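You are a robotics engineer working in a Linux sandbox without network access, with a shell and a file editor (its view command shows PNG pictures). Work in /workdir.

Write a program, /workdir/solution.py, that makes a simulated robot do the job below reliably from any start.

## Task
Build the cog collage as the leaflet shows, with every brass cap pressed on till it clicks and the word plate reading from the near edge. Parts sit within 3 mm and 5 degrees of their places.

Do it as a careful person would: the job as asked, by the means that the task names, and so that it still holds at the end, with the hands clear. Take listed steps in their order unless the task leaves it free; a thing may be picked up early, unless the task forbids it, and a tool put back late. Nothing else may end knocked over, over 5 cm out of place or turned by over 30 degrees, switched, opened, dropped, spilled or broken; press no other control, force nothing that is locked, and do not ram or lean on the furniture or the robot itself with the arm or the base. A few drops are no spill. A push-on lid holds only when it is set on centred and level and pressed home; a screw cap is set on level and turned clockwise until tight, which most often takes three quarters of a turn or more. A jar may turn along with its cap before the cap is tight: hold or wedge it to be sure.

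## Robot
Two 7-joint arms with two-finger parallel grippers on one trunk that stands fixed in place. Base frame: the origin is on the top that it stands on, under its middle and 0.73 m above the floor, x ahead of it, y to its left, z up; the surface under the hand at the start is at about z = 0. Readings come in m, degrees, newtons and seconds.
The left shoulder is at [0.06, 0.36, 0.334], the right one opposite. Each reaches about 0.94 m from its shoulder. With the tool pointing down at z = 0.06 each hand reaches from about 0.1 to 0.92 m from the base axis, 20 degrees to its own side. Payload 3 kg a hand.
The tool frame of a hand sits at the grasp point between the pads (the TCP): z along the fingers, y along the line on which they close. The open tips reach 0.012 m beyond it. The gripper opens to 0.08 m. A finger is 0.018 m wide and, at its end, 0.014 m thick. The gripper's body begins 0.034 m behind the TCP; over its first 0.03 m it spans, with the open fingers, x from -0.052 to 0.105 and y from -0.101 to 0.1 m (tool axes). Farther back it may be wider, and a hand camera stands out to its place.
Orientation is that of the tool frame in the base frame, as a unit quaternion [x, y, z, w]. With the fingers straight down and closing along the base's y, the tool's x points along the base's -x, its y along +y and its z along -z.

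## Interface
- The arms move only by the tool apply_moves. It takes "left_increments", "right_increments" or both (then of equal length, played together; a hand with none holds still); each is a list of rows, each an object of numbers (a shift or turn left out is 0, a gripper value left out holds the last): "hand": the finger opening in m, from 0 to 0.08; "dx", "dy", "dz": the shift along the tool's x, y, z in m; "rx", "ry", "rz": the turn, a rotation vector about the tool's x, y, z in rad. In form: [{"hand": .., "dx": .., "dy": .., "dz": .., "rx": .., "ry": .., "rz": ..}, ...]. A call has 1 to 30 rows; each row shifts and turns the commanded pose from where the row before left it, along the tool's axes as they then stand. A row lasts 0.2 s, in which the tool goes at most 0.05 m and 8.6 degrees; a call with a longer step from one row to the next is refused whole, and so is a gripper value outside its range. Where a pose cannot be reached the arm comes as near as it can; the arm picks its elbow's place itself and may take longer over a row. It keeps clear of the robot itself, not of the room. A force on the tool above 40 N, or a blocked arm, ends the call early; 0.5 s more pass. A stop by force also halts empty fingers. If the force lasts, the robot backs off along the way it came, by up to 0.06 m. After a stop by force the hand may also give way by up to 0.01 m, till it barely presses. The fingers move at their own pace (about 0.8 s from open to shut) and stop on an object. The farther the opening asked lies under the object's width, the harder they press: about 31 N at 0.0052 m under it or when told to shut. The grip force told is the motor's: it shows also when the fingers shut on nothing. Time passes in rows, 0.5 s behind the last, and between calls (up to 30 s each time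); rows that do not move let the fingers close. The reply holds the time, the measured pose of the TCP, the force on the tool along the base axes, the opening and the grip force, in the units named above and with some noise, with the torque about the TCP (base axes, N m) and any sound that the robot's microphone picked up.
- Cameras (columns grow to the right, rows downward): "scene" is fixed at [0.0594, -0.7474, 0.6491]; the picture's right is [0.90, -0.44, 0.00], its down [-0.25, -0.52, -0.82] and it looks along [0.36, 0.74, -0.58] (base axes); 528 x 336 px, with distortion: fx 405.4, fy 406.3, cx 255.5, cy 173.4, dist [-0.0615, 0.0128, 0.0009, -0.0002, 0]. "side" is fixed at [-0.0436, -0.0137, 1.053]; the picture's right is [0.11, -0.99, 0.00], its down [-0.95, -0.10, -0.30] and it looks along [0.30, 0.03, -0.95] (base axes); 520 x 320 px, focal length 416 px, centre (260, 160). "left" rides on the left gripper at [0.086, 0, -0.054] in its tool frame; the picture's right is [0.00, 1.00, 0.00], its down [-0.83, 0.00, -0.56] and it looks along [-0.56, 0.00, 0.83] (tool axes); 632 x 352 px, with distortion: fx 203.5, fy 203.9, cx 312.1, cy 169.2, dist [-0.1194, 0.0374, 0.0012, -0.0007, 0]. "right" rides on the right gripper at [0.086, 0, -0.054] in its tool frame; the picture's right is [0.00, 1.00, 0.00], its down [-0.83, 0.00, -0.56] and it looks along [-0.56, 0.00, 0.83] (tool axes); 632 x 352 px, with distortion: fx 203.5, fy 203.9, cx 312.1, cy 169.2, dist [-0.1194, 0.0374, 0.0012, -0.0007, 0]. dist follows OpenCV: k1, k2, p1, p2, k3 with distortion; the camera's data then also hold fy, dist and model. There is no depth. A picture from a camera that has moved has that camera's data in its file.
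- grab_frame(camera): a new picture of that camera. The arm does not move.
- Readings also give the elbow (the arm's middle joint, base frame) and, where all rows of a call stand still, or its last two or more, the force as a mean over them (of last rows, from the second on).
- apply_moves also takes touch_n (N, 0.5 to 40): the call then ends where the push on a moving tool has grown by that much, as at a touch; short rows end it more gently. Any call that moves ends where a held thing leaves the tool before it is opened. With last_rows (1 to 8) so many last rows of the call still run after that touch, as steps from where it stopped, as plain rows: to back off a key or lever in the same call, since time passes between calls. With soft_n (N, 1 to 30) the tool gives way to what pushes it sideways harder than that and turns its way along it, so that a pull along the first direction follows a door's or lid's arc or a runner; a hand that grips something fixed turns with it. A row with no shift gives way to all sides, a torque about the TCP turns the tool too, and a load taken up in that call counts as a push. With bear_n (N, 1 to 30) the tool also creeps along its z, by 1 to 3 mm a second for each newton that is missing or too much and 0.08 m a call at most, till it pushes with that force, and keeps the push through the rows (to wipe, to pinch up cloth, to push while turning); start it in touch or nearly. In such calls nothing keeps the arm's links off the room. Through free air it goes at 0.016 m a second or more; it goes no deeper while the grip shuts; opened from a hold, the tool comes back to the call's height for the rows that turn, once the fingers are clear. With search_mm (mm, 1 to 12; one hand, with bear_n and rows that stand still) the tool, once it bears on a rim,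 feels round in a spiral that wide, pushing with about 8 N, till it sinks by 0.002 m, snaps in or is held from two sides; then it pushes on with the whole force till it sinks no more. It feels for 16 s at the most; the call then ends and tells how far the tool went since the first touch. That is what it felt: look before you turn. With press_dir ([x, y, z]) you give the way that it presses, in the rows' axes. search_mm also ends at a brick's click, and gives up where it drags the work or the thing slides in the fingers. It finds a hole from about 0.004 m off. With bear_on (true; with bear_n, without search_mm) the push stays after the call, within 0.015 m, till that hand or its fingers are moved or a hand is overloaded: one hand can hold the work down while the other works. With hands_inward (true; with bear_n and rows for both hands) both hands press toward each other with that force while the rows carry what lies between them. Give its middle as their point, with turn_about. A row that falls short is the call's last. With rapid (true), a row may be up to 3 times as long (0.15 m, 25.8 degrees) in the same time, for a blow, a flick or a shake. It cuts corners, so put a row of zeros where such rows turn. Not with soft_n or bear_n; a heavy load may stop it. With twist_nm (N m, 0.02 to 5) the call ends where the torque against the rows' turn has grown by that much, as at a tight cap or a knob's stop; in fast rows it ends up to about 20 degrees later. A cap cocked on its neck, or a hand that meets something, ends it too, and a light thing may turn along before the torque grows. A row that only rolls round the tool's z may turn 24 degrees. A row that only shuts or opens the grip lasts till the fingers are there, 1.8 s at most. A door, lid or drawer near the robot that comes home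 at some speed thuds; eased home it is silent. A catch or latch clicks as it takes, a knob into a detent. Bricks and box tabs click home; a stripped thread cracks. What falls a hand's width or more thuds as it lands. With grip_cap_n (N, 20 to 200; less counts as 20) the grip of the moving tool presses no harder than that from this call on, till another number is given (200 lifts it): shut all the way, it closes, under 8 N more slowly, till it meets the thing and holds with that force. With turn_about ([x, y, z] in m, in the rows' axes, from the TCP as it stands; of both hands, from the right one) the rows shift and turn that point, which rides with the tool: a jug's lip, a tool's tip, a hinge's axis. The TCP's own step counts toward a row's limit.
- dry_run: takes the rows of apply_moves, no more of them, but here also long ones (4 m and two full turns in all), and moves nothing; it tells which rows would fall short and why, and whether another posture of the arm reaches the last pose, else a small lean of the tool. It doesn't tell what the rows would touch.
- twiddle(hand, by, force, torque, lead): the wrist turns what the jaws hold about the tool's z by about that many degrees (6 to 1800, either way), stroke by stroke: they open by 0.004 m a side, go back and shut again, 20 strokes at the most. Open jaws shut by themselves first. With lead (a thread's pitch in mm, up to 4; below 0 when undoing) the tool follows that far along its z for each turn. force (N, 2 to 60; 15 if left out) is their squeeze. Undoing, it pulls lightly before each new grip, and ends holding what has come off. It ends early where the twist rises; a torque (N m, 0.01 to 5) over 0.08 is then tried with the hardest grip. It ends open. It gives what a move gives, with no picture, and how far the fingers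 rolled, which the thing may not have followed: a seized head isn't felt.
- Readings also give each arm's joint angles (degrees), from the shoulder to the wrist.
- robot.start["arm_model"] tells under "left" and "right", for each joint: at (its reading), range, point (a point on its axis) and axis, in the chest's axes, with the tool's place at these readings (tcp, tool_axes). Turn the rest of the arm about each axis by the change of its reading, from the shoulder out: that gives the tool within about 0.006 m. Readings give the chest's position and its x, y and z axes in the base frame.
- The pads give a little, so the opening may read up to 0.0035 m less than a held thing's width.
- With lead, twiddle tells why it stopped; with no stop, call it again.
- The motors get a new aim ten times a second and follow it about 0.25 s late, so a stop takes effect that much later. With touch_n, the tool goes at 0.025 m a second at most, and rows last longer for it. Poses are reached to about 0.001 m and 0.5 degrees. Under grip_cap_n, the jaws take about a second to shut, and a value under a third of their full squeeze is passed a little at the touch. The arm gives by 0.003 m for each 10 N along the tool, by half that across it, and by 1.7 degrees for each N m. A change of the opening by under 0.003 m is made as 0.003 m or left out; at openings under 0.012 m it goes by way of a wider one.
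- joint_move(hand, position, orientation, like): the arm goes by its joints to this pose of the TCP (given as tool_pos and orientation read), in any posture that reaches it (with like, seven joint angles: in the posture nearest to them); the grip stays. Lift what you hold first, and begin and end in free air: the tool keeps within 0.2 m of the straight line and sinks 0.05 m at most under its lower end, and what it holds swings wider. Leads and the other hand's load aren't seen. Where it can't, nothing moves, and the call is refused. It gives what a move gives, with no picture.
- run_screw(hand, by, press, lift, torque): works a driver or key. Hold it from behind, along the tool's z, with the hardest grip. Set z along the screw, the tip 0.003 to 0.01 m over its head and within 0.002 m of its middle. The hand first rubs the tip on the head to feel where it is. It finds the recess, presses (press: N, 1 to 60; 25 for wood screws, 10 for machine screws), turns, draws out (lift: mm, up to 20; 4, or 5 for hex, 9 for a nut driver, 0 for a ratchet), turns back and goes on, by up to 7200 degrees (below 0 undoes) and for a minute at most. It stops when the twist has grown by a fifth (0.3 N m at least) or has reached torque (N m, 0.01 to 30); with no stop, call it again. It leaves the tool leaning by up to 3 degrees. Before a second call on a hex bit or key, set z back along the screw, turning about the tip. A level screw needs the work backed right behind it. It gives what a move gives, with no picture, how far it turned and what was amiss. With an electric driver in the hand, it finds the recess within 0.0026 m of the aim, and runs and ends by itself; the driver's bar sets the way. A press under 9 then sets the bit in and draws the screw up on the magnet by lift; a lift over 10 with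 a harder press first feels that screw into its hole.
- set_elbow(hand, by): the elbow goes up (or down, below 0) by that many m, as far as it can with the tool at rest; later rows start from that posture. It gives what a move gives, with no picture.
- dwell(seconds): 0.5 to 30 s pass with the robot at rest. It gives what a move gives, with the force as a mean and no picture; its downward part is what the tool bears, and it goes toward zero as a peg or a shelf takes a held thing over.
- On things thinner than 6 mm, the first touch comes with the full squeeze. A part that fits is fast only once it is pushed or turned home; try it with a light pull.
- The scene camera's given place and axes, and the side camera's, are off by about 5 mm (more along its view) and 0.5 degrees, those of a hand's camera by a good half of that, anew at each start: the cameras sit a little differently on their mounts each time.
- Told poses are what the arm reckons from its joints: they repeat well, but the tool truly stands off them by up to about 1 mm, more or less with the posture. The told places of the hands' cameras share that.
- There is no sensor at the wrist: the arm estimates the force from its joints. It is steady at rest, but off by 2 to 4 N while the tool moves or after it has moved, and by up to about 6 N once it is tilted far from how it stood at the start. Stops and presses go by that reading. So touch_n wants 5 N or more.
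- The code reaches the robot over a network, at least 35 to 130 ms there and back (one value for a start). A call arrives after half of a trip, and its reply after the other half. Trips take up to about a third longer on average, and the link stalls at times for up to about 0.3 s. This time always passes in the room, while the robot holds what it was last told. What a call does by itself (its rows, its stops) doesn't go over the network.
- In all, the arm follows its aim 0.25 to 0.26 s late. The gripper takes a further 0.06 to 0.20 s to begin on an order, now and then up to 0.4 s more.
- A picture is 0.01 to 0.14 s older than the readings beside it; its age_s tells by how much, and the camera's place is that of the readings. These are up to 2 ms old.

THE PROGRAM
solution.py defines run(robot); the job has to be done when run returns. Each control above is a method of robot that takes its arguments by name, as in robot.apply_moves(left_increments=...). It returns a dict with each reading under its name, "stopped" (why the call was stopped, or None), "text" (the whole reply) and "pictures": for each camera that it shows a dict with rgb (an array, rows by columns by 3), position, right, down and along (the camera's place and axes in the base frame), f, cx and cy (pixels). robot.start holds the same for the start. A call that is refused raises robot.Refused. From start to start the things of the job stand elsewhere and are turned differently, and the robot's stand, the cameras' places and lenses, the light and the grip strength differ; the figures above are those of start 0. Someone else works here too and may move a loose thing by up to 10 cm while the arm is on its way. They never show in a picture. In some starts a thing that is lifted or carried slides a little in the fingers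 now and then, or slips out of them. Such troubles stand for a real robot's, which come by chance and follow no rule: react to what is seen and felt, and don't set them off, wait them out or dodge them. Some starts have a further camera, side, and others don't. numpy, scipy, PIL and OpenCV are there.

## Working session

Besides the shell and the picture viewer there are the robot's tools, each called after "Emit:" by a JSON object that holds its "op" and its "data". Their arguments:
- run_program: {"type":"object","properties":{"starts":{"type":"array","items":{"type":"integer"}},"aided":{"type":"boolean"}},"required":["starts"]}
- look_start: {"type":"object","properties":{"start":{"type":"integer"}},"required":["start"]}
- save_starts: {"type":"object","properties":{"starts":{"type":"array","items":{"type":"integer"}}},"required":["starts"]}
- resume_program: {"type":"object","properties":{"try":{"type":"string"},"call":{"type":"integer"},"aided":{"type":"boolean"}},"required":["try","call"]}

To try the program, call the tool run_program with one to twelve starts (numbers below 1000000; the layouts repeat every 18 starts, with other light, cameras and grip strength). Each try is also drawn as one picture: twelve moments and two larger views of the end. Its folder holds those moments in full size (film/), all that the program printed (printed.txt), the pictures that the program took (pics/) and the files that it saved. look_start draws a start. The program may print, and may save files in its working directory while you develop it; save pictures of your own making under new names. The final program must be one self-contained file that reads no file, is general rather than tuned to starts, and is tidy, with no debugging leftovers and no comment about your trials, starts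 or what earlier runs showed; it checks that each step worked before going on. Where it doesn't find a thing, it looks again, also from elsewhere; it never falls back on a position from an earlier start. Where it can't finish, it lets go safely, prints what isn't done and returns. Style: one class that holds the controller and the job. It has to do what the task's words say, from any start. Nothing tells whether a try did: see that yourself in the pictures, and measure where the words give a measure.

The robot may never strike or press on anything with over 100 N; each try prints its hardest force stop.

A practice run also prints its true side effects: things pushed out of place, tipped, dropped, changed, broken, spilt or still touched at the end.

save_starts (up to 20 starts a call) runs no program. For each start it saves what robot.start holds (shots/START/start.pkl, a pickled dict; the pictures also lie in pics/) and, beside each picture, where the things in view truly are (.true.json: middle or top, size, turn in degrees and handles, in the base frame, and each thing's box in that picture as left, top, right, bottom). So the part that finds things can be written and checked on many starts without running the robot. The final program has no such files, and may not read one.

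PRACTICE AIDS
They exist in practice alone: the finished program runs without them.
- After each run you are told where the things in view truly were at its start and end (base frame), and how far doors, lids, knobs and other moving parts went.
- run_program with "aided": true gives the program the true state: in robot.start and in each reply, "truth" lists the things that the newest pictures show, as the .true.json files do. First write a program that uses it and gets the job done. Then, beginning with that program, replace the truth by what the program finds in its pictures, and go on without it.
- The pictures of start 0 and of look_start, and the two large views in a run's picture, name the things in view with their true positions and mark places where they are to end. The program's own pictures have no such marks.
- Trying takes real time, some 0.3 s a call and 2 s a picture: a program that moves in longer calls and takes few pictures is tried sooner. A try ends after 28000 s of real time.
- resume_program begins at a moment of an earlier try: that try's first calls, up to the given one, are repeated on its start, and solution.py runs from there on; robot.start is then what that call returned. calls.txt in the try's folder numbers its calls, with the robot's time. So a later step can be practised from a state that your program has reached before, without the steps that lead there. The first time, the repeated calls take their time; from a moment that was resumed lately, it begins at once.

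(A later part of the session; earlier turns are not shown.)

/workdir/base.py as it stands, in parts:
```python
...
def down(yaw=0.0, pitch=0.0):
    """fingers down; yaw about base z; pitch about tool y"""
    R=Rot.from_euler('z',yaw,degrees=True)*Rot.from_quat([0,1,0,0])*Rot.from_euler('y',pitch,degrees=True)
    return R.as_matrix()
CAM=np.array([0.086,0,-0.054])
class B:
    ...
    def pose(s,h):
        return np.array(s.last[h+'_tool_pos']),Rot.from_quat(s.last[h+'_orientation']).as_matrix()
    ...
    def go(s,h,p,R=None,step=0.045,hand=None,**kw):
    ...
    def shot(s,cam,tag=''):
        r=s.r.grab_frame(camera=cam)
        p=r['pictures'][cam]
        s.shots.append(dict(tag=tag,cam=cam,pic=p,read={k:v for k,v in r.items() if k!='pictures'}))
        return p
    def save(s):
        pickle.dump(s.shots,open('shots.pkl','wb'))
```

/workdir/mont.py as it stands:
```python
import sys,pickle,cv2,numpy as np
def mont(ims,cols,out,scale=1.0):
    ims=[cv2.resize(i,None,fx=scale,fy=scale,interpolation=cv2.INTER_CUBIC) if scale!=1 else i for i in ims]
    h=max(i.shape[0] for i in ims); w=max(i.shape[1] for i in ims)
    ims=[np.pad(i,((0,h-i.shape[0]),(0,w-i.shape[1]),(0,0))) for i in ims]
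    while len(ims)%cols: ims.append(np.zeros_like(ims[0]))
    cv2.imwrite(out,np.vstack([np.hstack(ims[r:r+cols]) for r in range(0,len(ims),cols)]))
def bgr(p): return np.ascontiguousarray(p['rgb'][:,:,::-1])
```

View /workdir/v/a.png

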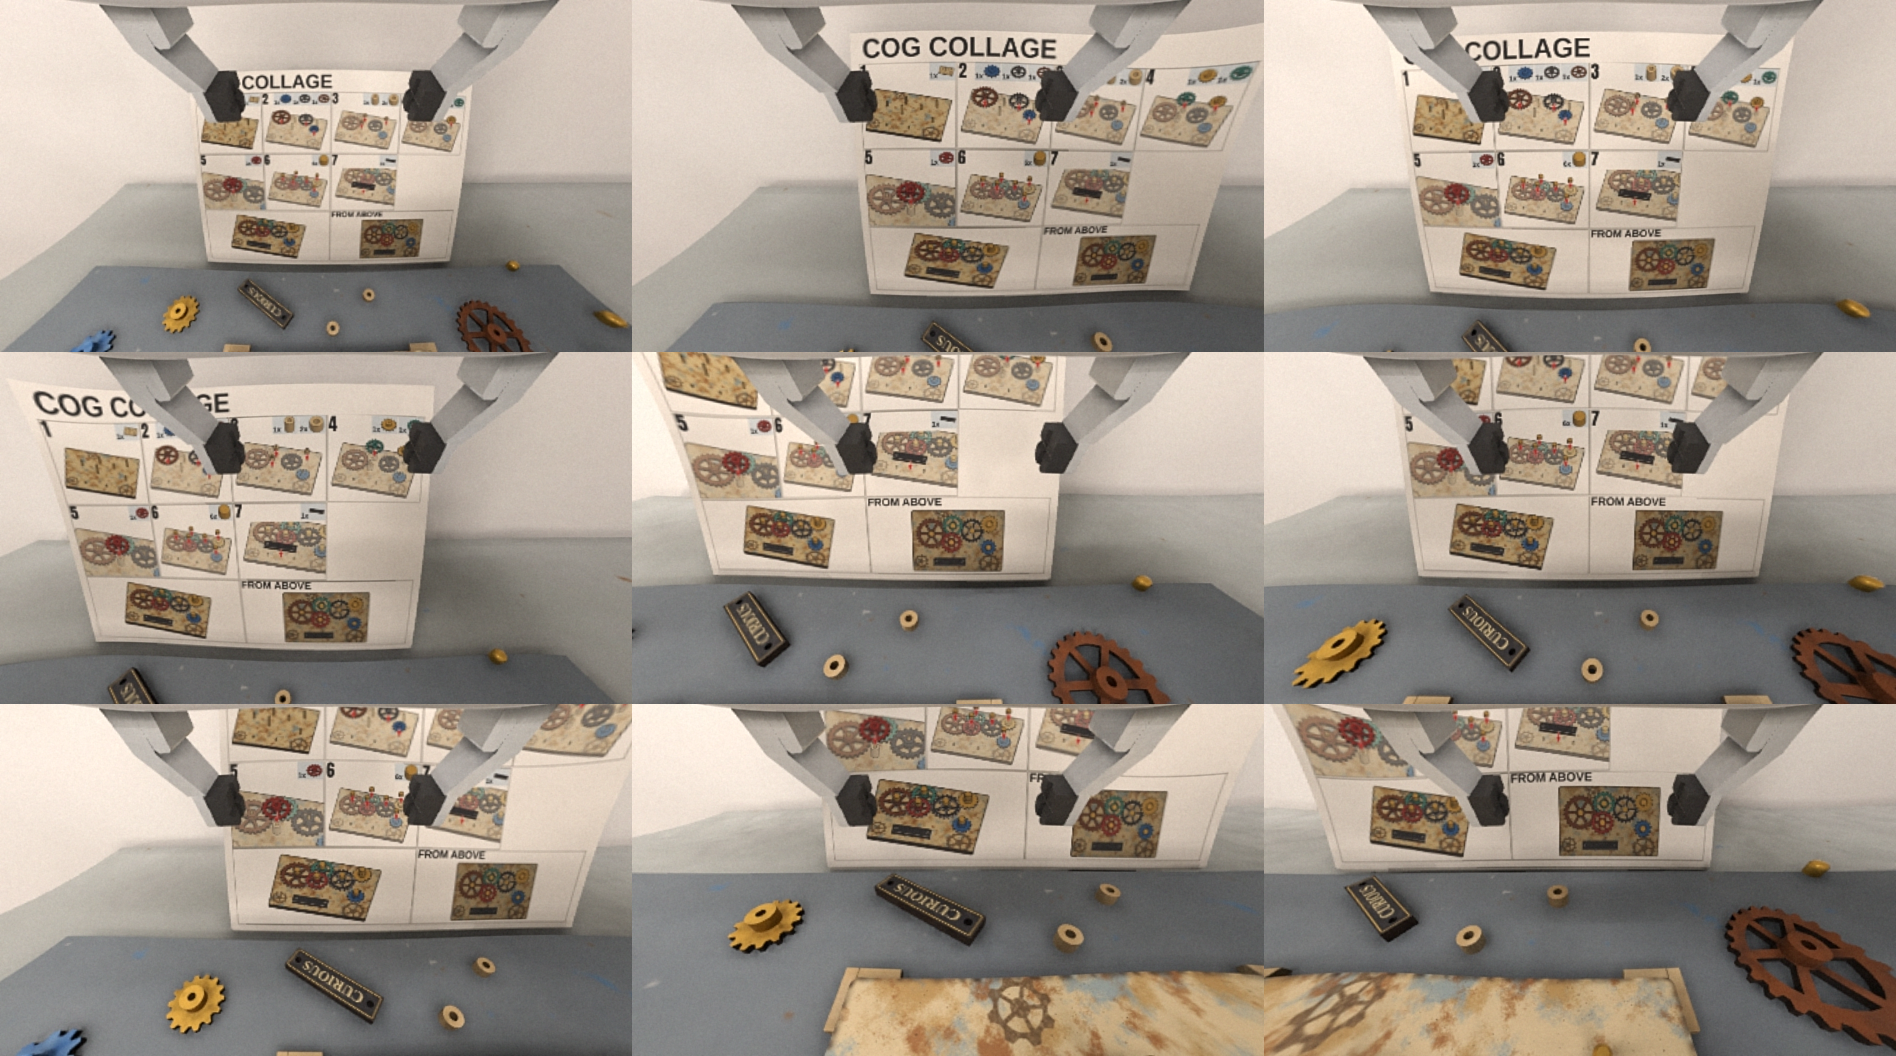

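View /workdir/v/b.png

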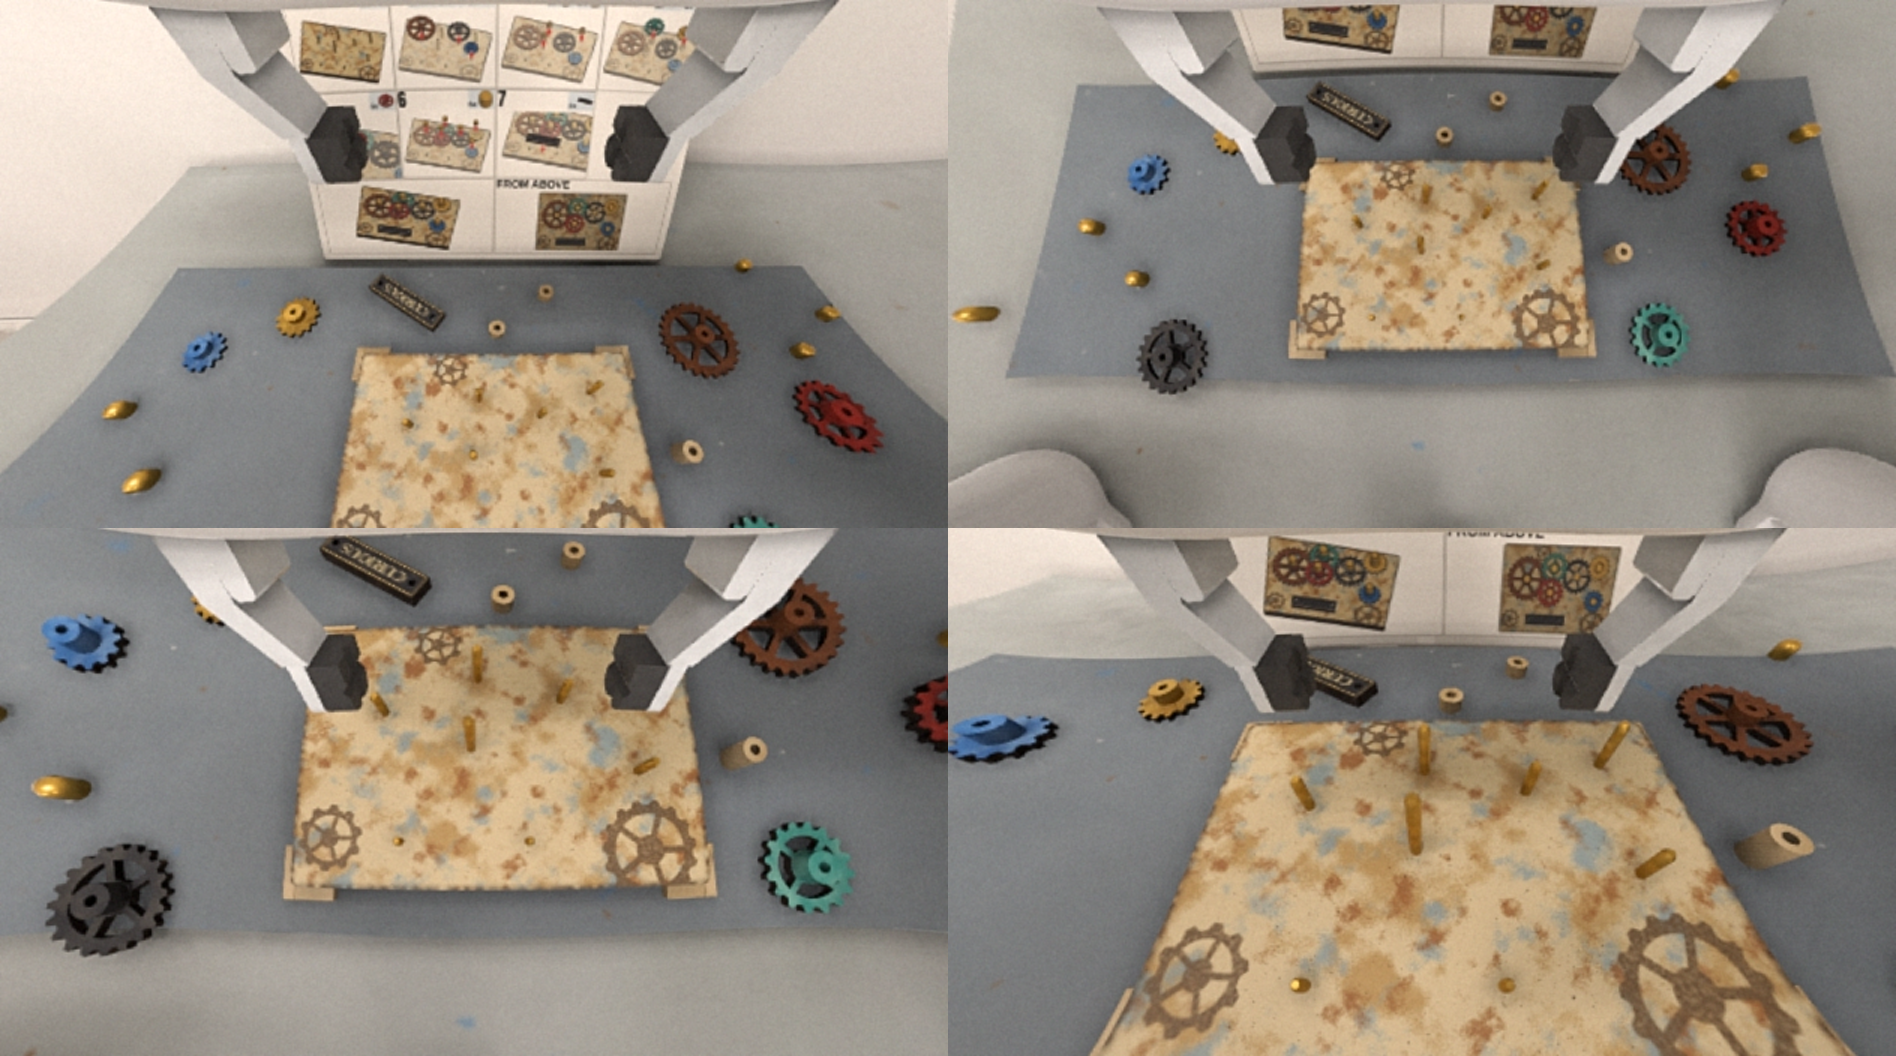

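View /workdir/runs/002_start0/film.png

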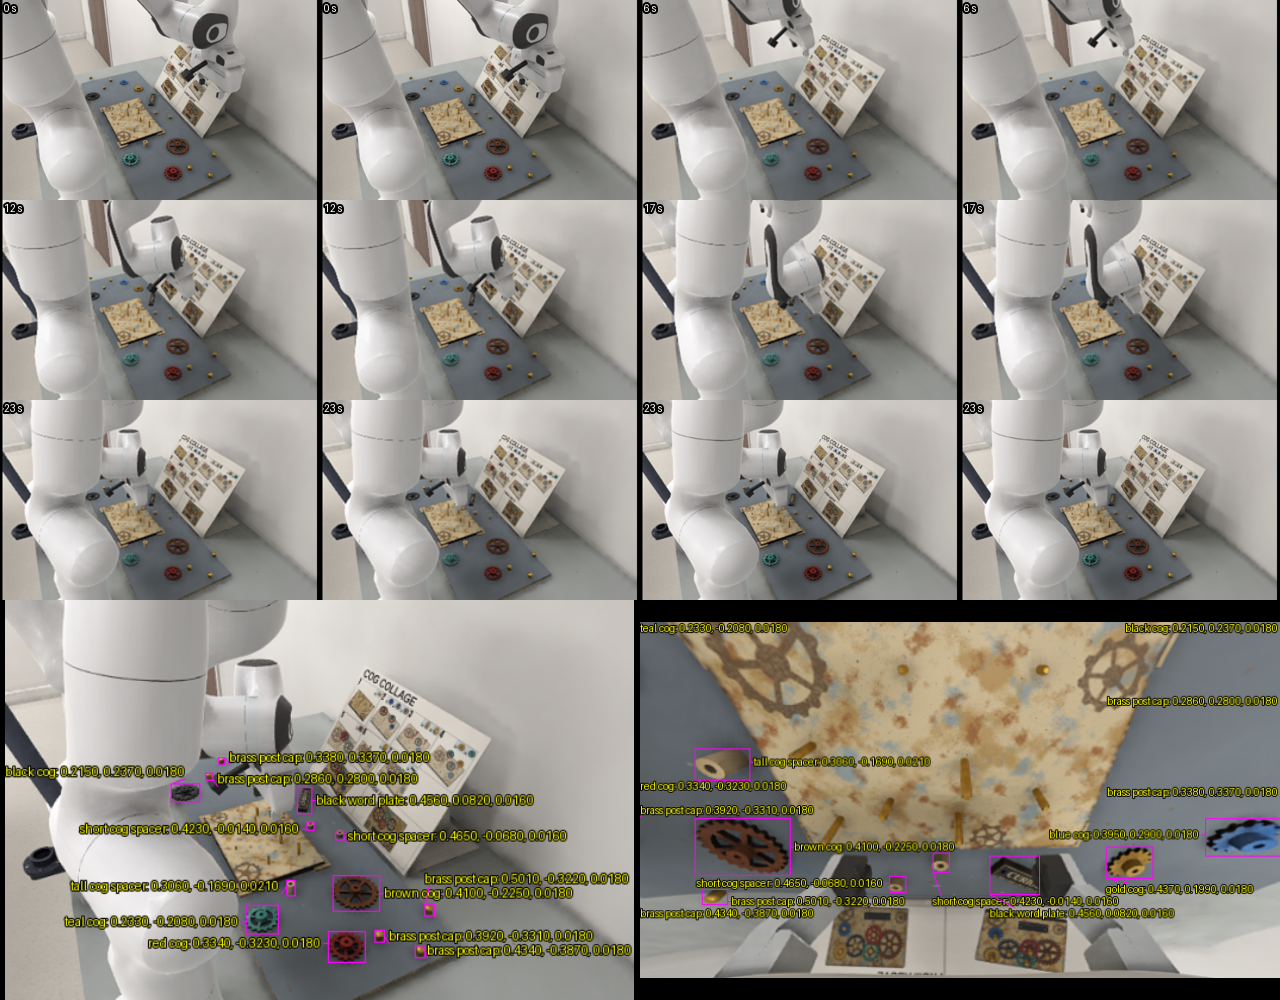

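```bash
cd /workdir; python3 -c "
from mont import *
S=pickle.load(open('runs/002_start0/shots.pkl','rb'))
a=bgr(S[1]['pic'])[::-1,::-1][50:230,220:632]
b=bgr(S[8]['pic'])[::-1,::-1][0:170,60:460]
c=bgr(S[3]['pic'])[::-1,::-1][55:230,30:440]
mont([a,c,b],1,'v/a.png',3.5)
"
```

```text
(no output)
```

View /workdir/v/a.png

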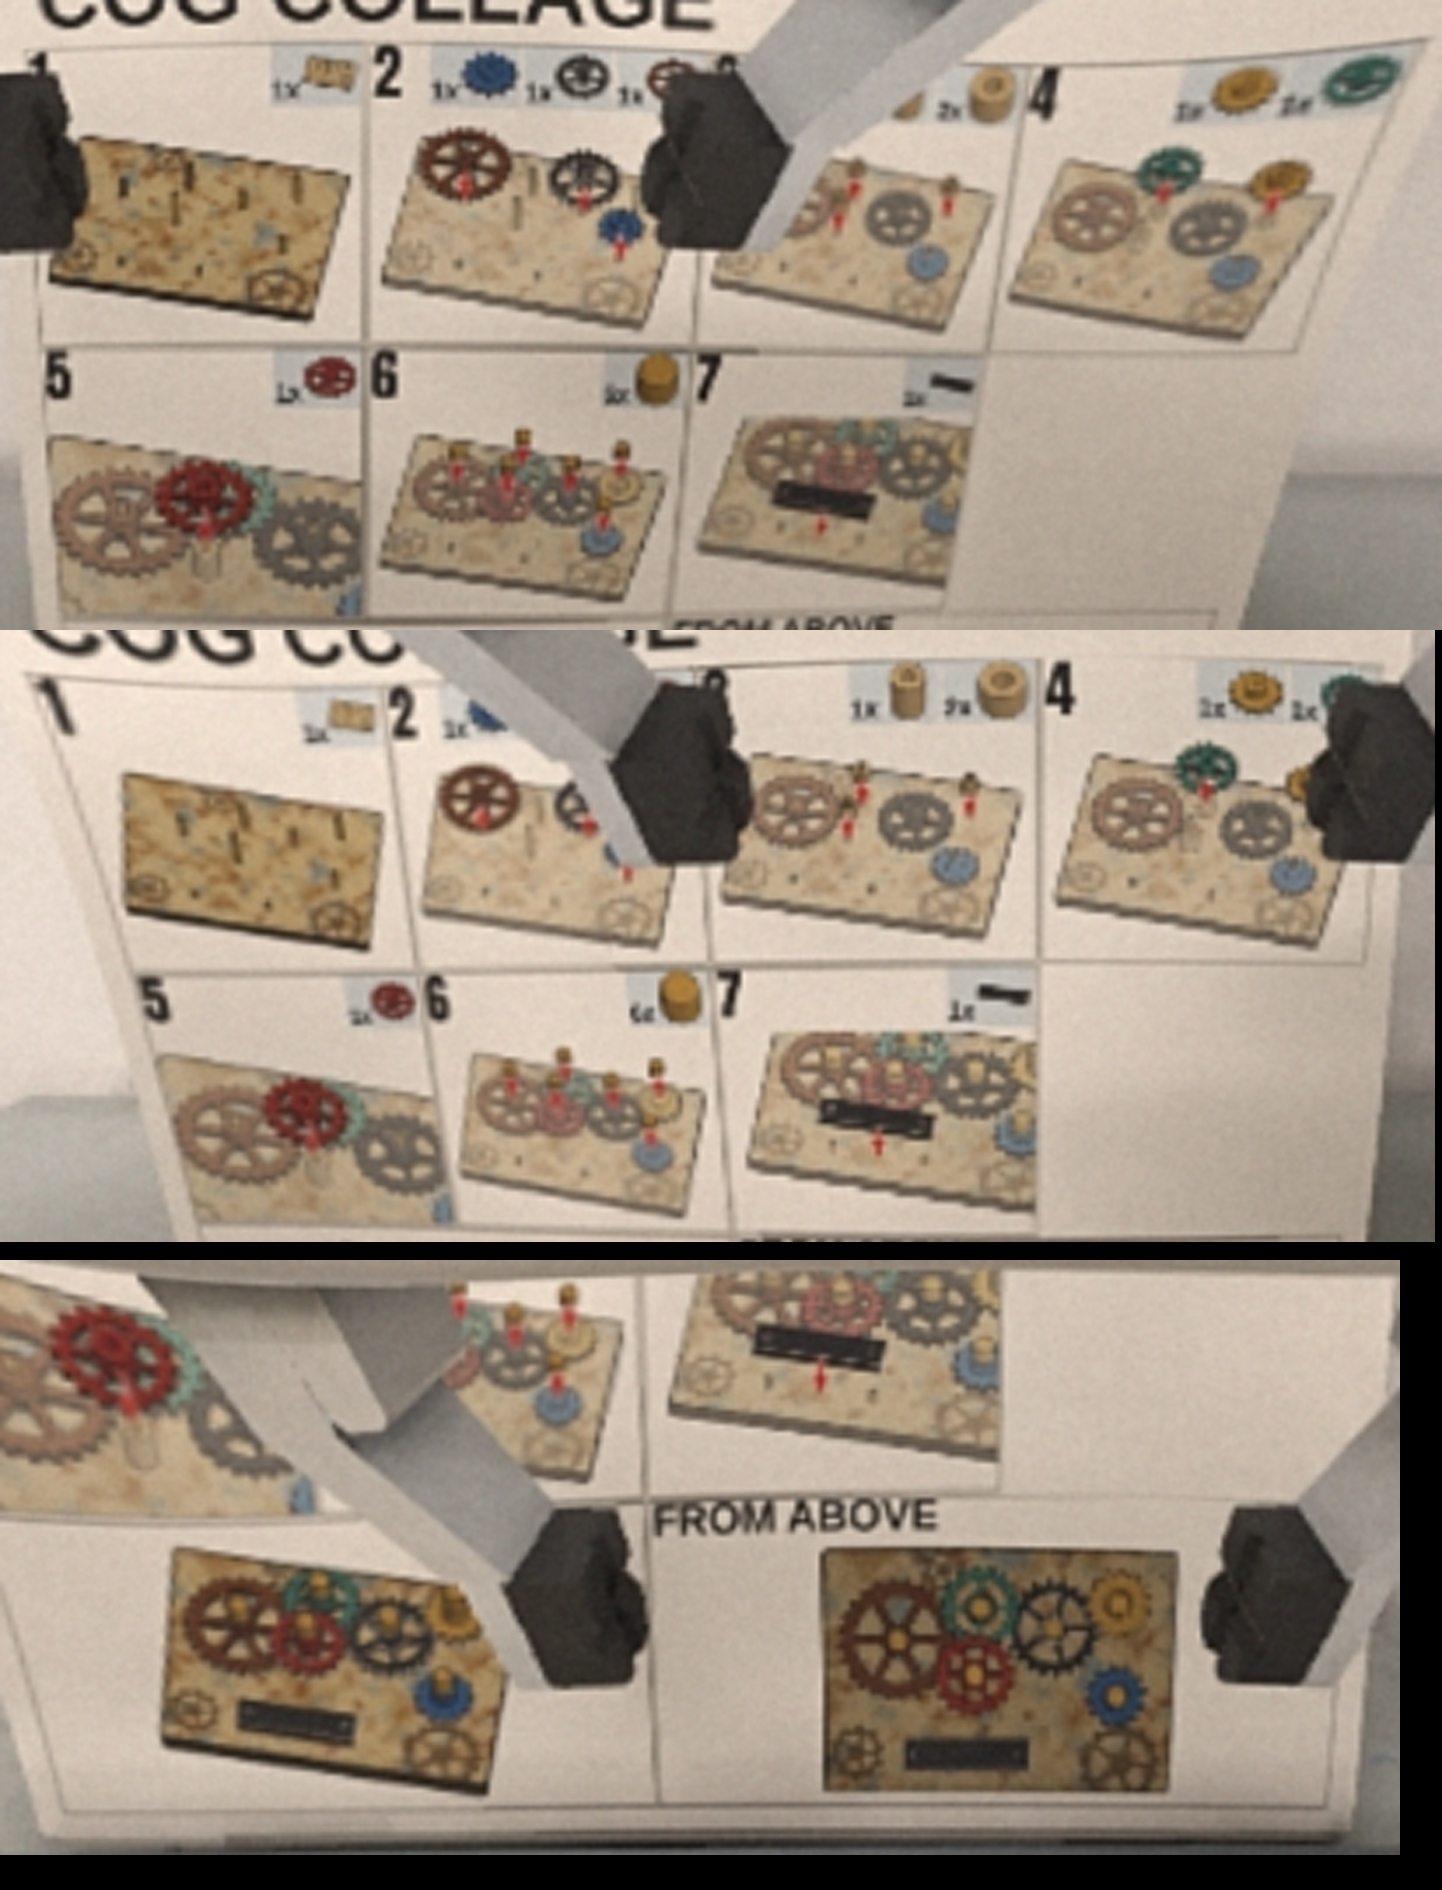

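```bash
cd /workdir; cat > exp2.py <<'E'
def look_at(b,h,target,dist,yaw,pitch,tag):
    R=down(yaw,pitch)
    along=R@np.array([-0.56,0,0.8285])
    cam=np.array(target)-along*dist
    b.go(h,cam-R@CAM,R)
    b.shot(h,tag)
def run(robot):
    b=B(robot)
    b.go('left',[0.45,0.40,0.35],down())
    b.go('right',[0.40,-0.2,0.30],down())
    T=[0.31,-0.01,0.02]
    for yaw,pitch,d in [(0,34,0.2),(0,10,0.2),(50,10,0.2),(100,10,0.2),(140,10,0.2),(-50,10,0.2),(-50,34,0.17),(0,34,0.16),(50,34,0.16),(0,0,0.16)]:
        look_at(b,'right',T,d,yaw,pitch,'board')
    # convergence test
    b.go('right',[0.33,-0.02,0.1],down())
    tgt=np.array([0.33,-0.02,0.1])
    for k in range(4):
        q,Q=b.pose('right')
        p,R=b.cmd['right']
        b.go('right',p+(tgt-q),down()@Q.T@R)
        print('   true err',(b.pose('right')[0]-tgt)*1000, np.degrees(Rot.from_matrix(b.pose('right')[1]@down().T).as_rotvec()))
    for k in range(3):
        b.last=robot.dwell(seconds=0.5); print('dwell',(b.pose('right')[0]-tgt)*1000,b.last['right_contact_force'],b.last['right_orientation'])
    for t in robot.start['truth']:
        pass
    P={'brown':[0.41,-0.225,0.018],'teal':[0.233,-0.208,0.018],'red':[0.334,-0.323,0.018],'tall':[0.306,-0.169,0.021],'short':[0.423,-0.014,0.016],'plate':[0.456,0.082,0.016],'cap':[0.392,-0.331,0.018]}
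    for n,p in P.items():
        yaw=0 if p[0]>0.35 else 80
        b.go('right',np.array(p)+[0,0,0.1],down(yaw))
        b.go('right',np.array(p)+[0,0,0.03],down(yaw))
        b.shot('right',n)
        b.go('right',np.array(p)+[0,0,0.1],down(yaw))
        look_at(b,'right',p,0.125,yaw,34,n)
        b.go('right',np.array(p)+[0,0,0.1],down(yaw))
    b.go('right',[0.45,-0.4,0.3],down())
    P={'black':[0.215,0.237,0.018],'blue':[0.395,0.29,0.018],'gold':[0.437,0.199,0.018]}
    for n,p in P.items():
        yaw=0 if p[0]>0.35 else -80
        b.go('left',np.array(p)+[0,0,0.15],down(yaw))
        b.go('left',np.array(p)+[0,0,0.03],down(yaw))
        b.shot('left',n)
        b.go('left',np.array(p)+[0,0,0.1],down(yaw))
        look_at(b,'left',p,0.125,yaw,34,n)
        b.go('left',np.array(p)+[0,0,0.15],down(yaw))
    b.go('left',[0.35,0.0,0.2],down(0))
    for yaw,pitch,d in [(0,34,0.2),(0,10,0.2),(-50,10,0.2),(-100,10,0.2),(50,10,0.2),(0,0,0.16)]:
        look_at(b,'left',T,d,yaw,pitch,'board')
    b.save()
E
cat base.py exp2.py > solution.py
```

```text
(no output)
```

Emit:
{"op": "run_program", "data": {"starts": [0], "aided": true}}

```text
start 0: the program ran to its end; ended at 125 s after 114 calls; force stops 0; side effects: none; picture: runs/003_start0/film.png
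truly, at the start (base frame, m): brown cog middle [0.41, -0.225, 0.018], turned -90.0 degrees; black cog middle [0.215, 0.237, 0.018], turned 89.0 degrees; blue cog middle [0.395, 0.29, 0.018], turned -56.0 degrees; teal cog middle [0.233, -0.208, 0.018], turned 140.0 degrees; short cog spacer middle [0.423, -0.014, 0.016], turned 143.0 degrees; gold cog middle [0.437, 0.199, 0.018], turned -115.0 degrees; short cog spacer middle [0.465, -0.068, 0.016], turned 51.0 degrees; red cog middle [0.334, -0.323, 0.018], turned -62.0 degrees; tall cog spacer middle [0.306, -0.169, 0.021], turned 144.0 degrees; black word plate middle [0.456, 0.082, 0.016], turned 56.0 degrees; brass post cap middle [0.254, 0.433, 0.007], turned -105.0 degrees; brass post cap middle [0.286, 0.28, 0.018], turned -172.0 degrees; brass post cap middle [0.338, 0.337, 0.018], turned -58.0 degrees; brass post cap middle [0.392, -0.331, 0.018], turned -88.0 degrees; brass post cap middle [0.434, -0.387, 0.018], turned -73.0 degrees; brass post cap middle [0.501, -0.322, 0.018], turned -147.0 degrees
truly, at the end (base frame, m): brown cog middle [0.41, -0.225, 0.018], turned -90.0 degrees; black cog middle [0.215, 0.237, 0.018], turned 89.0 degrees; blue cog middle [0.395, 0.29, 0.018], turned -56.0 degrees; teal cog middle [0.233, -0.208, 0.018], turned 140.0 degrees; short cog spacer middle [0.423, -0.014, 0.016], turned 143.0 degrees; gold cog middle [0.437, 0.199, 0.018], turned -115.0 degrees; short cog spacer middle [0.465, -0.068, 0.016], turned 51.0 degrees; red cog middle [0.334, -0.323, 0.018], turned -62.0 degrees; tall cog spacer middle [0.306, -0.169, 0.021], turned 144.0 degrees; black word plate middle [0.456, 0.082, 0.016], turned 56.0 degrees; brass post cap middle [0.254, 0.433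, 0.007], turned -105.0 degrees; brass post cap middle [0.286, 0.28, 0.018], turned -172.0 degrees; brass post cap middle [0.338, 0.337, 0.018], turned -58.0 degrees; brass post cap middle [0.392, -0.331, 0.018], turned -88.0 degrees; brass post cap middle [0.434, -0.387, 0.018], turned -73.0 degrees; brass post cap middle [0.501, -0.322, 0.018], turned -147.0 degrees
  0.048] err [ 33.8 120.4 176.7] rot 24.5 stop None F [0.6, 1.1, -0.9] open 0.0801 J [62.4, -58.6, -70.9, 153.2, -58.7, 70.1, 59.9] []
left go [0.395 0.29  0.118] err [ 33.2 120.7 176.8] rot 24.4 stop None F [0.5, 0.2, -0.3] open 0.0801 J [60.6, -61.3, -60.3, 148.8, -50.7, 79.0, 57.8] []
left go [0.436  0.29   0.0501] err [ 30.  136.5 175.9] rot 24.5 stop None F [-2.0, -0.5, 0.0] open 0.0801 J [87.5, -54.9, -89.8, 124.6, -33.8, 93.3, 47.8] []
left go [0.395 0.29  0.168] err [ 33.6 120.1 176.6] rot 24.5 stop None F [0.5, -0.4, -1.4] open 0.0801 J [60.2, -60.7, -54.0, 144.3, -45.2, 84.2, 56.4] []
left go [0.437 0.199 0.168] err [ 68.2 145.6 176.5] rot 24.5 stop None F [0.1, 0.4, -1.3] open 0.0801 J [77.5, -47.3, -62.9, 133.1, -41.9, 77.5, 60.2] []
left go [0.437 0.199 0.048] err [ 67.3 145.3 176.6] rot 24.5 stop None F [0.6, 1.0, -0.1] open 0.0801 J [82.9, -44.0, -79.1, 141.7, -51.0, 61.0, 63.3] []
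left go [0.437 0.199 0.118] err [ 67.3 145.7 176.3] rot 24.5 stop None F [0.4, -0.2, -1.0] open 0.0801 J [78.2, -46.5, -68.4, 137.8, -45.5, 70.5, 61.3] []
left go [0.478  0.199  0.0501] err [ 64.  162.8 176.1] rot 24.5 stop None F [-1.4, -1.0, -2.0] open 0.0801 J [108.3, -50.8, -100.1, 111.3, -27.7, 91.0, 49.0] []
left go [0.437 0.199 0.168] err [ 68.4 146.  176.3] rot 24.6 stop None F [1.5, 0.6, 0.4] open 0.0801 J [76.0, -45.5, -62.3, 133.4, -40.5, 76.1, 59.1] []
left go [0.35 0.   0.2 ] err [158.8 128.9 176. ] rot 24.6 stop None F [1.7, 0.9, -0.8] open 0.0801 J [101.8, -26.0, -66.0, 121.3, -24.8, 71.6, 71.1] []
left go [ 0.3509 -0.01    0.1271] err [162.7 129.7 176.2] rot 24.4 stop None F [-1.7, -0.1, -1.3] open 0.0801 J [130.8, -36.1, -99.8, 110.0, -6.9, 82.8, 61.3] []
left go [ 0.3038 -0.01    0.1345] err [167.1 110.6 175.3] rot 24.7 stop None F [-0.4, 0.3, -1.2] open 0.0801 J [107.3, -23.1, -72.8, 127.7, -14.5, 65.0, 68.3] []
left go [ 0.306  -0.0052  0.1345] err [164.8 110.8 175.8] rot 24.5 stop None F [-0.4, -0.8, -1.5] open 0.0801 J [118.7, -30.6, -78.8, 123.4, -27.7, 75.7, 28.6] []
left go [ 0.3111 -0.0039  0.1345] err [163.3 111.2 176.2] rot 24.6 stop None F [0.2, 0.0, 0.0] open 0.0801 J [122.6, -38.2, -77.5, 123.5, -41.7, 81.0, -11.6] []
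left go [ 0.306  -0.0148  0.1345] err [168.8 110.2 176.3] rot 24.7 stop None F [1.2, 0.6, -1.8] open 0.0801 J [92.8, -19.5, -60.5, 133.4, -9.0, 53.6, 113.2] []
left go [ 0.3064 -0.01    0.0986] err [166.  110.5 176.8] rot 24.4 stop None F [1.7, 0.3, -0.5] open 0.0801 J [101.9, -16.8, -67.9, 134.2, -19.3, 54.0, 70.9] []
```

```bash
cd /workdir; cut -c1-170 runs/003_start0/printed.txt
```

```text
left go [0.45 0.4  0.35] err [-0.2  0.7 -0.3] rot 0.4 stop None F [0.1, 0.5, -0.6] open 0.0801 J [6.8, -29.0, -11.7, 144.4, -5.9, 64.2, -0.8] []
right go [ 0.4 -0.2  0.3] err [ 0.1 -0.5 -0.2] rot 0.4 stop None F [-0.5, -1.4, 0.5] open 0.0801 J [6.1, -30.0, 18.6, 152.0, 10.8, 56.9, 16.5] []
right go [ 0.3509 -0.01    0.1271] err [-0.2  0.2 -0.5] rot 0.4 stop None F [-1.2, -1.9, 0.8] open 0.0801 J [14.4, 19.9, 28.4, 128.0, 15.3, 60.9, 33.1] []
right go [ 0.3038 -0.01    0.1345] err [ 0.4 -0.5 -0. ] rot 0.4 stop None F [0.4, -0.6, 0.0] open 0.0801 J [21.2, 4.2, 31.7, 147.3, 10.5, 35.5, 44.3] []
right go [ 0.306  -0.0148  0.1345] err [ 0.1  0.3 -0.3] rot 0.3 stop None F [0.8, -0.2, -0.1] open 0.0801 J [20.7, 5.5, 33.0, 144.8, -3.4, 40.7, 6.6] []
right go [ 0.3111 -0.0161  0.1345] err [-0.1  0.4 -0. ] rot 0.1 stop None F [-0.9, 0.0, 0.5] open 0.0801 J [20.1, 4.8, 34.8, 146.2, -15.9, 38.0, -31.7] []
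right go [ 0.3148 -0.014   0.1345] err [ 0.1 -0.  -0.2] rot 0.2 stop None F [-0.4, 0.3, 0.5] open 0.0801 J [18.6, 3.5, 35.8, 149.3, -23.7, 30.8, -64.8] []
right go [ 0.306  -0.0052  0.1345] err [0.6 0.3 0.3] rot 0.5 stop None F [0.2, -1.0, 0.6] open 0.0801 J [-41.7, 77.4, 86.9, 144.9, -80.4, 69.1, -208.5] []
right go [ 0.3363 -0.0414  0.0971] err [-28.7  33.   33.2] rot 21.4 stop None F [-0.4, 0.0, 0.7] open 0.0801 J [-44.4, 98.7, 88.3, 145.0, -90.1, 85.2, -209.0] []
right go [ 0.3509 -0.01    0.0871] err [-44.3   2.1  43.3] rot 54.5 stop None F [0.9, -0.5, 1.4] open 0.0801 J [-44.3, 98.7, 88.3, 145.1, -90.1, 85.2, -208.8] []
right go [0.3363 0.0214 0.0871] err [-30.4 -28.4  43.1] rot 102.1 stop None F [0.3, -1.1, 1.1] open 0.0801 J [-44.1, 98.6, 88.3, 145.0, -90.1, 85.2, -208.7] []
right go [ 0.3064 -0.01    0.0986] err [-26.5  38.9  26.9] rot 102.0 stop None F [0.1, -0.8, -0.6] open 0.0801 J [-14.3, 69.5, 86.7, 134.0, -81.2, 94.8, -142.0] []
right go [ 0.33 -0.02  0.1 ] err [-64.7  27.7  29.1] rot 101.9 stop None F [0.1, 0.7, 0.0] open 0.0801 J [-17.6, 68.8, 88.4, 138.7, -80.5, 94.4, -140.4] []
right go [ 0.3947 -0.0477  0.0709] err [-151.3   11.6   45.3] rot 135.7 stop None F [1.2, 0.0, 0.0] open 0.0801 J [-36.6, 76.2, 89.0, 154.6, -90.7, 82.9, -208.8] []
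   true err [-86.6 -16.1  16.2] [  0.          -8.253508   -32.78153883]
right go [ 0.4813 -0.0316  0.0547] err [-237.8   -4.3   61.6] rot 169.6 stop None F [0.6, 1.0, 0.9] open 0.0801 J [-36.7, 81.5, 89.1, 154.6, -92.9, 87.6, -208.9] []
   true err [-86.5 -15.9  16.3] [  0.          -8.13609861 -32.89308439]
right go [ 0.5678 -0.0157  0.0384] err [-324.8  -20.9   77.7] rot 156.5 stop None F [0.2, 0.2, 0.3] open 0.0801 J [-36.6, 75.2, 89.1, 154.7, -90.3, 82.0, -208.7] []
   true err [-87.  -16.6  16.1] [  0.          -8.3677578  -32.88993692]
right go [0.6548 0.0009 0.0223] err [-413.6  -36.8   93.8] rot 122.6 stop None F [0.5, -0.1, 1.0] open 0.0801 J [-36.5, 78.7, 89.1, 154.7, -91.7, 85.1, -208.5] []
   true err [-88.8 -15.9  16.1] [  0.          -8.25193652 -32.8915216 ]
dwell [-88.8 -15.9  16.1] [0.6, -0.2, 0.9] [0.283, 0.957, 0.0, 0.071]
dwell [-88.8 -15.9  16.1] [0.5, -0.3, 0.8] [0.283, 0.957, 0.0, 0.071]
dwell [-88.8 -15.9  16.1] [0.9, -0.1, 0.9] [0.283, 0.957, 0.0, 0.071]
right go [ 0.41  -0.225  0.118] err [-168.8  189.1   -1.9] rot 33.9 stop None F [0.4, -0.3, 0.8] open 0.0801 J [-36.5, 78.6, 89.1, 154.7, -91.7, 85.0, -208.5] []
right go [ 0.41  -0.225  0.048] err [-160.2  186.1   -1.3] rot 33.8 stop None F [0.5, 0.5, 1.2] open 0.0801 J [-34.0, 79.5, 76.6, 152.4, -102.8, 80.3, -207.8] []
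right go [ 0.41  -0.225  0.118] err [-168.6  188.7   -1.4] rot 34.1 stop None F [-0.6, -0.3, -1.3] open 0.0801 J [-36.6, 78.5, 89.2, 154.8, -91.6, 84.9, -208.5] []
right go [ 0.451  -0.225   0.0501] err [-209.5  188.6   65.4] rot 52.8 stop None F [0.9, -0.2, -0.2] open 0.0801 J [-36.8, 78.7, 88.9, 154.8, -91.6, 84.6, -208.8] []
right go [ 0.41  -0.225  0.118] err [-231.5  229.1   22.1] rot 52.8 stop None F [1.6, 0.5, -0.1] open 0.0801 J [2.4, 60.6, 87.7, 141.6, -79.3, 106.8, -186.3] []
right go [ 0.233 -0.208  0.118] err [-92.3 244.4 -20.4] rot 93.2 stop None F [0.9, 1.0, 0.5] open 0.0801 J [12.6, 85.2, 85.5, 134.3, -92.1, 124.9, -208.6] []
right go [ 0.233 -0.208  0.048] err [-80.9 235.9  31.8] rot 93.2 stop None F [-0.3, 1.1, 0.1] open 0.0801 J [12.1, 75.0, 80.3, 135.6, -89.0, 114.2, -208.9] []
right go [ 0.233 -0.208  0.118] err [-102.3  248.   -10. ] rot 93.2 stop None F [0.2, 1.0, -1.3] open 0.0801 J [15.2, 73.9, 83.8, 133.6, -84.4, 116.0, -208.0] []
right go [ 0.2401 -0.1676  0.0501] err [-101.   205.4   54.9] rot 102.9 stop None F [1.1, 1.6, -0.2] open 0.0801 J [10.9, 82.1, 86.3, 134.5, -88.3, 119.9, -208.4] []
right go [ 0.233 -0.208  0.118] err [-101.9  246.5  -14.6] rot 93.5 stop None F [1.2, 0.6, 0.2] open 0.0801 J [14.4, 80.8, 85.2, 133.6, -88.1, 121.5, -207.1] []
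right go [ 0.334 -0.323  0.118] err [-204.3  360.9  -14.6] rot 93.5 stop None F [1.1, 1.5, -0.8] open 0.0801 J [14.4, 80.8, 85.2, 133.7, -88.0, 121.5, -206.9] []
right go [ 0.334 -0.323  0.048] err [-174.6  343.5   16. ] rot 93.5 stop None F [-0.8, 1.7, -0.4] open 0.0801 J [9.5, 81.7, 79.9, 136.6, -94.3, 118.3, -208.9] []
right go [ 0.334 -0.323  0.118] err [-204.8  361.3  -14.2] rot 93.7 stop None F [1.0, 1.1, -0.9] open 0.0801 J [14.6, 81.0, 85.3, 133.6, -88.1, 121.9, -206.7] []
right go [ 0.3411 -0.2826  0.0501] err [-197.   315.5   48.7] rot 102.1 stop None F [-0.8, 1.3, 0.3] open 0.0801 J [7.7, 91.0, 88.1, 135.5, -92.6, 124.7, -209.1] []
right go [ 0.334 -0.323  0.118] err [-204.2  358.5  -20.8] rot 95.0 stop None F [1.7, 1.7, -1.5] open 0.0801 J [14.0, 87.0, 86.0, 133.7, -91.5, 126.5, -205.2] []
right go [ 0.306 -0.169  0.121] err [-154.   213.5   -9.7] rot 94.8 stop None F [-0.3, 0.6, -0.6] open 0.0801 J [12.0, 84.6, 87.2, 132.8, -91.2, 125.6, -209.0] []
right go [ 0.306 -0.169  0.051] err [-146.4  209.1   52.6] rot 95.6 stop None F [0.0, 1.1, -0.3] open 0.0801 J [11.1, 78.0, 84.4, 133.4, -88.4, 118.7, -208.9] []
right go [ 0.306 -0.169  0.121] err [-185.8  233.5   34.9] rot 95.5 stop None F [1.3, 0.4, -0.5] open 0.0801 J [18.0, 76.2, 90.2, 128.0, -81.0, 122.8, -207.0] []
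right go [ 0.3131 -0.1286  0.0531] err [-168.5  185.    93.8] rot 102.9 stop None F [0.0, 1.7, 0.2] open 0.0801 J [9.8, 95.9, 96.5, 130.7, -89.6, 130.9, -208.7] []
right go [ 0.306 -0.169  0.121] err [-187.8  231.7   24.6] rot 96.9 stop None F [1.5, 0.3, -1.0] open 0.0801 J [19.2, 85.7, 91.7, 127.6, -86.5, 131.0, -204.4] []
right go [ 0.423 -0.014  0.116] err [-188.7  -12.5  156.4] rot 96.6 stop None F [-0.2, 1.6, -1.5] open 0.0801 J [-10.4, 74.4, 110.4, 141.6, -77.1, 130.8, -141.8] []
right go [ 0.423 -0.014  0.046] err [-148.2  -37.6  174.4] rot 96.5 stop None F [-0.3, 2.4, 0.5] open 0.0801 J [-19.0, 78.1, 104.2, 147.8, -87.1, 127.5, -146.4] []
right go [ 0.423 -0.014  0.116] err [-188.8  -12.7  156.1] rot 96.5 stop None F [1.6, 0.7, -0.6] open 0.0801 J [-10.2, 74.7, 110.4, 141.6, -77.2, 131.1, -141.8] []
right go [ 0.464  -0.014   0.0481] err [-198.4  -69.2  192.5] rot 98.2 stop None F [0.8, 1.7, 2.3] open 0.0801 J [-90.6, 43.8, 144.3, 172.0, -78.1, 45.7, -165.3] []
right go [ 0.423 -0.014  0.116] err [-190.2   -3.6  156.6] rot 98.2 stop None F [0.1, 0.8, -0.2] open 0.0801 J [-57.6, 15.4, 139.9, 142.7, -46.6, 82.3, -163.6] []
right go [0.456 0.082 0.116] err [-149.1 -116.7  224.5] rot 98.1 stop None F [-0.6, 1.4, -1.4] open 0.0801 J [-62.7, 24.1, 138.2, 138.5, -53.7, 89.2, -173.3] []
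right go [0.456 0.082 0.046] err [-110.4 -146.2  243.8] rot 98.3 stop None F [0.6, 1.3, -0.6] open 0.0801 J [-66.3, 22.9, 132.5, 144.3, -59.7, 80.6, -172.3] []
right go [0.456 0.082 0.116] err [-149.9 -116.9  224.2] rot 98.2 stop None F [-0.2, 1.7, -0.5] open 0.0801 J [-61.9, 24.3, 137.6, 138.5, -53.9, 89.6, -172.9] []
right go [0.497  0.082  0.0481] err [-157.9 -181.9  260.8] rot 98.0 stop None F [1.1, 1.7, 0.9] open 0.0801 J [-80.9, 61.8, 130.6, 164.0, -80.7, 64.3, -180.9] []
right go [0.456 0.082 0.116] err [-149.8 -116.4  223.9] rot 98.6 stop None F [0.1, 0.1, -0.9] open 0.0801 J [-62.4, 23.6, 138.0, 138.4, -53.6, 89.5, -172.9] []
right go [ 0.392 -0.331  0.118] err [-252.   297.5   90.9] rot 98.5 stop None F [0.4, 1.3, -0.2] open 0.0801 J [-45.3, 9.7, 138.7, 148.1, -38.9, 77.5, -152.0] []
right go [ 0.392 -0.331  0.048] err [-212.3  268.7  111.2] rot 98.6 stop None F [-0.6, 2.0, 1.3] open 0.0801 J [-47.3, 6.1, 132.8, 154.4, -44.8, 67.0, -150.9] []
right go [ 0.392 -0.331  0.118] err [-251.7  298.    91.3] rot 98.4 stop None F [0.9, 0.6, -1.3] open 0.0801 J [-46.6, 9.7, 139.8, 148.2, -38.8, 77.2, -152.3] []
right go [ 0.433  -0.331   0.0501] err [-268.9  250.1  135.7] rot 103.1 stop None F [0.1, 1.4, 0.3] open 0.0801 J [-56.3, 37.4, 136.8, 171.3, -71.9, 64.9, -141.4] []
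right go [ 0.392 -0.331  0.118] err [-247.5  302.1   84.5] rot 98.3 stop None F [0.4, -0.6, -1.1] open 0.0801 J [-39.6, 8.9, 132.2, 147.7, -39.9, 76.3, -151.8] []
right go [ 0.45 -0.4   0.3 ] err [-322.4  371.8  -86.5] rot 98.2 stop None F [1.8, 2.0, -0.5] open 0.0801 J [-12.8, 21.2, 109.2, 145.7, -46.3, 86.9, -143.5] []
left go [0.215 0.237 0.168] err [72.3 49.3 56.9] rot 24.7 stop None F [0.9, 0.5, -0.1] open 0.0801 J [70.9, -90.4, -61.9, 173.8, -62.0, 93.3, 10.1] []
left go [0.215 0.237 0.048] err [ 72.1  50.2 176.5] rot 24.7 stop None F [0.9, 1.1, -0.5] open 0.0801 J [70.6, -90.4, -61.9, 173.8, -62.1, 93.3, 9.9] []
left go [0.215 0.237 0.118] err [ 71.7  50.1 176.9] rot 24.8 stop None F [1.1, 0.1, -0.5] open 0.0801 J [71.5, -85.7, -46.0, 167.4, -46.1, 94.3, 7.2] []
left go [0.2221 0.1966 0.0501] err [ 88.3  56.8 176.6] rot 24.7 stop None F [0.7, 0.2, 0.7] open 0.0801 J [99.5, -45.8, -65.9, 151.3, -40.0, 95.2, 12.8] []
left go [0.215 0.237 0.168] err [ 71.8  50.5 176.6] rot 24.7 stop None F [0.4, -0.7, -0.9] open 0.0801 J [75.7, -84.8, -39.7, 160.9, -40.2, 99.3, 8.1] []
left go [0.395 0.29  0.168] err [ 33.6 120.3 176.3] rot 24.6 stop None F [0.4, -0.7, -1.2] open 0.0801 J [61.1, -61.5, -54.6, 143.9, -45.6, 85.0, 56.9] []
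left go [0.395 0.29  0.048] err [ 33.8 120.4 176.7] rot 24.5 stop None F [0.6, 1.1, -0.9] open 0.0801 J [62.4, -58.6, -70.9, 153.2, -58.7, 70.1, 59.9] []
left go [0.395 0.29  0.118] err [ 33.2 120.7 176.8] rot 24.4 stop None F [0.5, 0.2, -0.3] open 0.0801 J [60.6, -61.3, -60.3, 148.8, -50.7, 79.0, 57.8] []
left go [0.436  0.29   0.0501] err [ 30.  136.5 175.9] rot 24.5 stop None F [-2.0, -0.5, 0.0] open 0.0801 J [87.5, -54.9, -89.8, 124.6, -33.8, 93.3, 47.8] []
left go [0.395 0.29  0.168] err [ 33.6 120.1 176.6] rot 24.5 stop None F [0.5, -0.4, -1.4] open 0.0801 J [60.2, -60.7, -54.0, 144.3, -45.2, 84.2, 56.4] []
left go [0.437 0.199 0.168] err [ 68.2 145.6 176.5] rot 24.5 stop None F [0.1, 0.4, -1.3] open 0.0801 J [77.5, -47.3, -62.9, 133.1, -41.9, 77.5, 60.2] []
left go [0.437 0.199 0.048] err [ 67.3 145.3 176.6] rot 24.5 stop None F [0.6, 1.0, -0.1] open 0.0801 J [82.9, -44.0, -79.1, 141.7, -51.0, 61.0, 63.3] []
left go [0.437 0.199 0.118] err [ 67.3 145.7 176.3] rot 24.5 stop None F [0.4, -0.2, -1.0] open 0.0801 J [78.2, -46.5, -68.4, 137.8, -45.5, 70.5, 61.3] []
left go [0.478  0.199  0.0501] err [ 64.  162.8 176.1] rot 24.5 stop None F [-1.4, -1.0, -2.0] open 0.0801 J [108.3, -50.8, -100.1, 111.3, -27.7, 91.0, 49.0] []
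left go [0.437 0.199 0.168] err [ 68.4 146.  176.3] rot 24.6 stop None F [1.5, 0.6, 0.4] open 0.0801 J [76.0, -45.5, -62.3, 133.4, -40.5, 76.1, 59.1] []
left go [0.35 0.   0.2 ] err [158.8 128.9 176. ] rot 24.6 stop None F [1.7, 0.9, -0.8] open 0.0801 J [101.8, -26.0, -66.0, 121.3, -24.8, 71.6, 71.1] []
left go [ 0.3509 -0.01    0.1271] err [162.7 129.7 176.2] rot 24.4 stop None F [-1.7, -0.1, -1.3] open 0.0801 J [130.8, -36.1, -99.8, 110.0, -6.9, 82.8, 61.3] []
left go [ 0.3038 -0.01    0.1345] err [167.1 110.6 175.3] rot 24.7 stop None F [-0.4, 0.3, -1.2] open 0.0801 J [107.3, -23.1, -72.8, 127.7, -14.5, 65.0, 68.3] []
left go [ 0.306  -0.0052  0.1345] err [164.8 110.8 175.8] rot 24.5 stop None F [-0.4, -0.8, -1.5] open 0.0801 J [118.7, -30.6, -78.8, 123.4, -27.7, 75.7, 28.6] []
left go [ 0.3111 -0.0039  0.1345] err [163.3 111.2 176.2] rot 24.6 stop None F [0.2, 0.0, 0.0] open 0.0801 J [122.6, -38.2, -77.5, 123.5, -41.7, 81.0, -11.6] []
left go [ 0.306  -0.0148  0.1345] err [168.8 110.2 176.3] rot 24.7 stop None F [1.2, 0.6, -1.8] open 0.0801 J [92.8, -19.5, -60.5, 133.4, -9.0, 53.6, 113.2] []
left go [ 0.3064 -0.01    0.0986] err [166.  110.5 176.8] rot 24.4 stop None F [1.7, 0.3, -0.5] open 0.0801 J [101.9, -16.8, -67.9, 134.2, -19.3, 54.0, 70.9] []
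```

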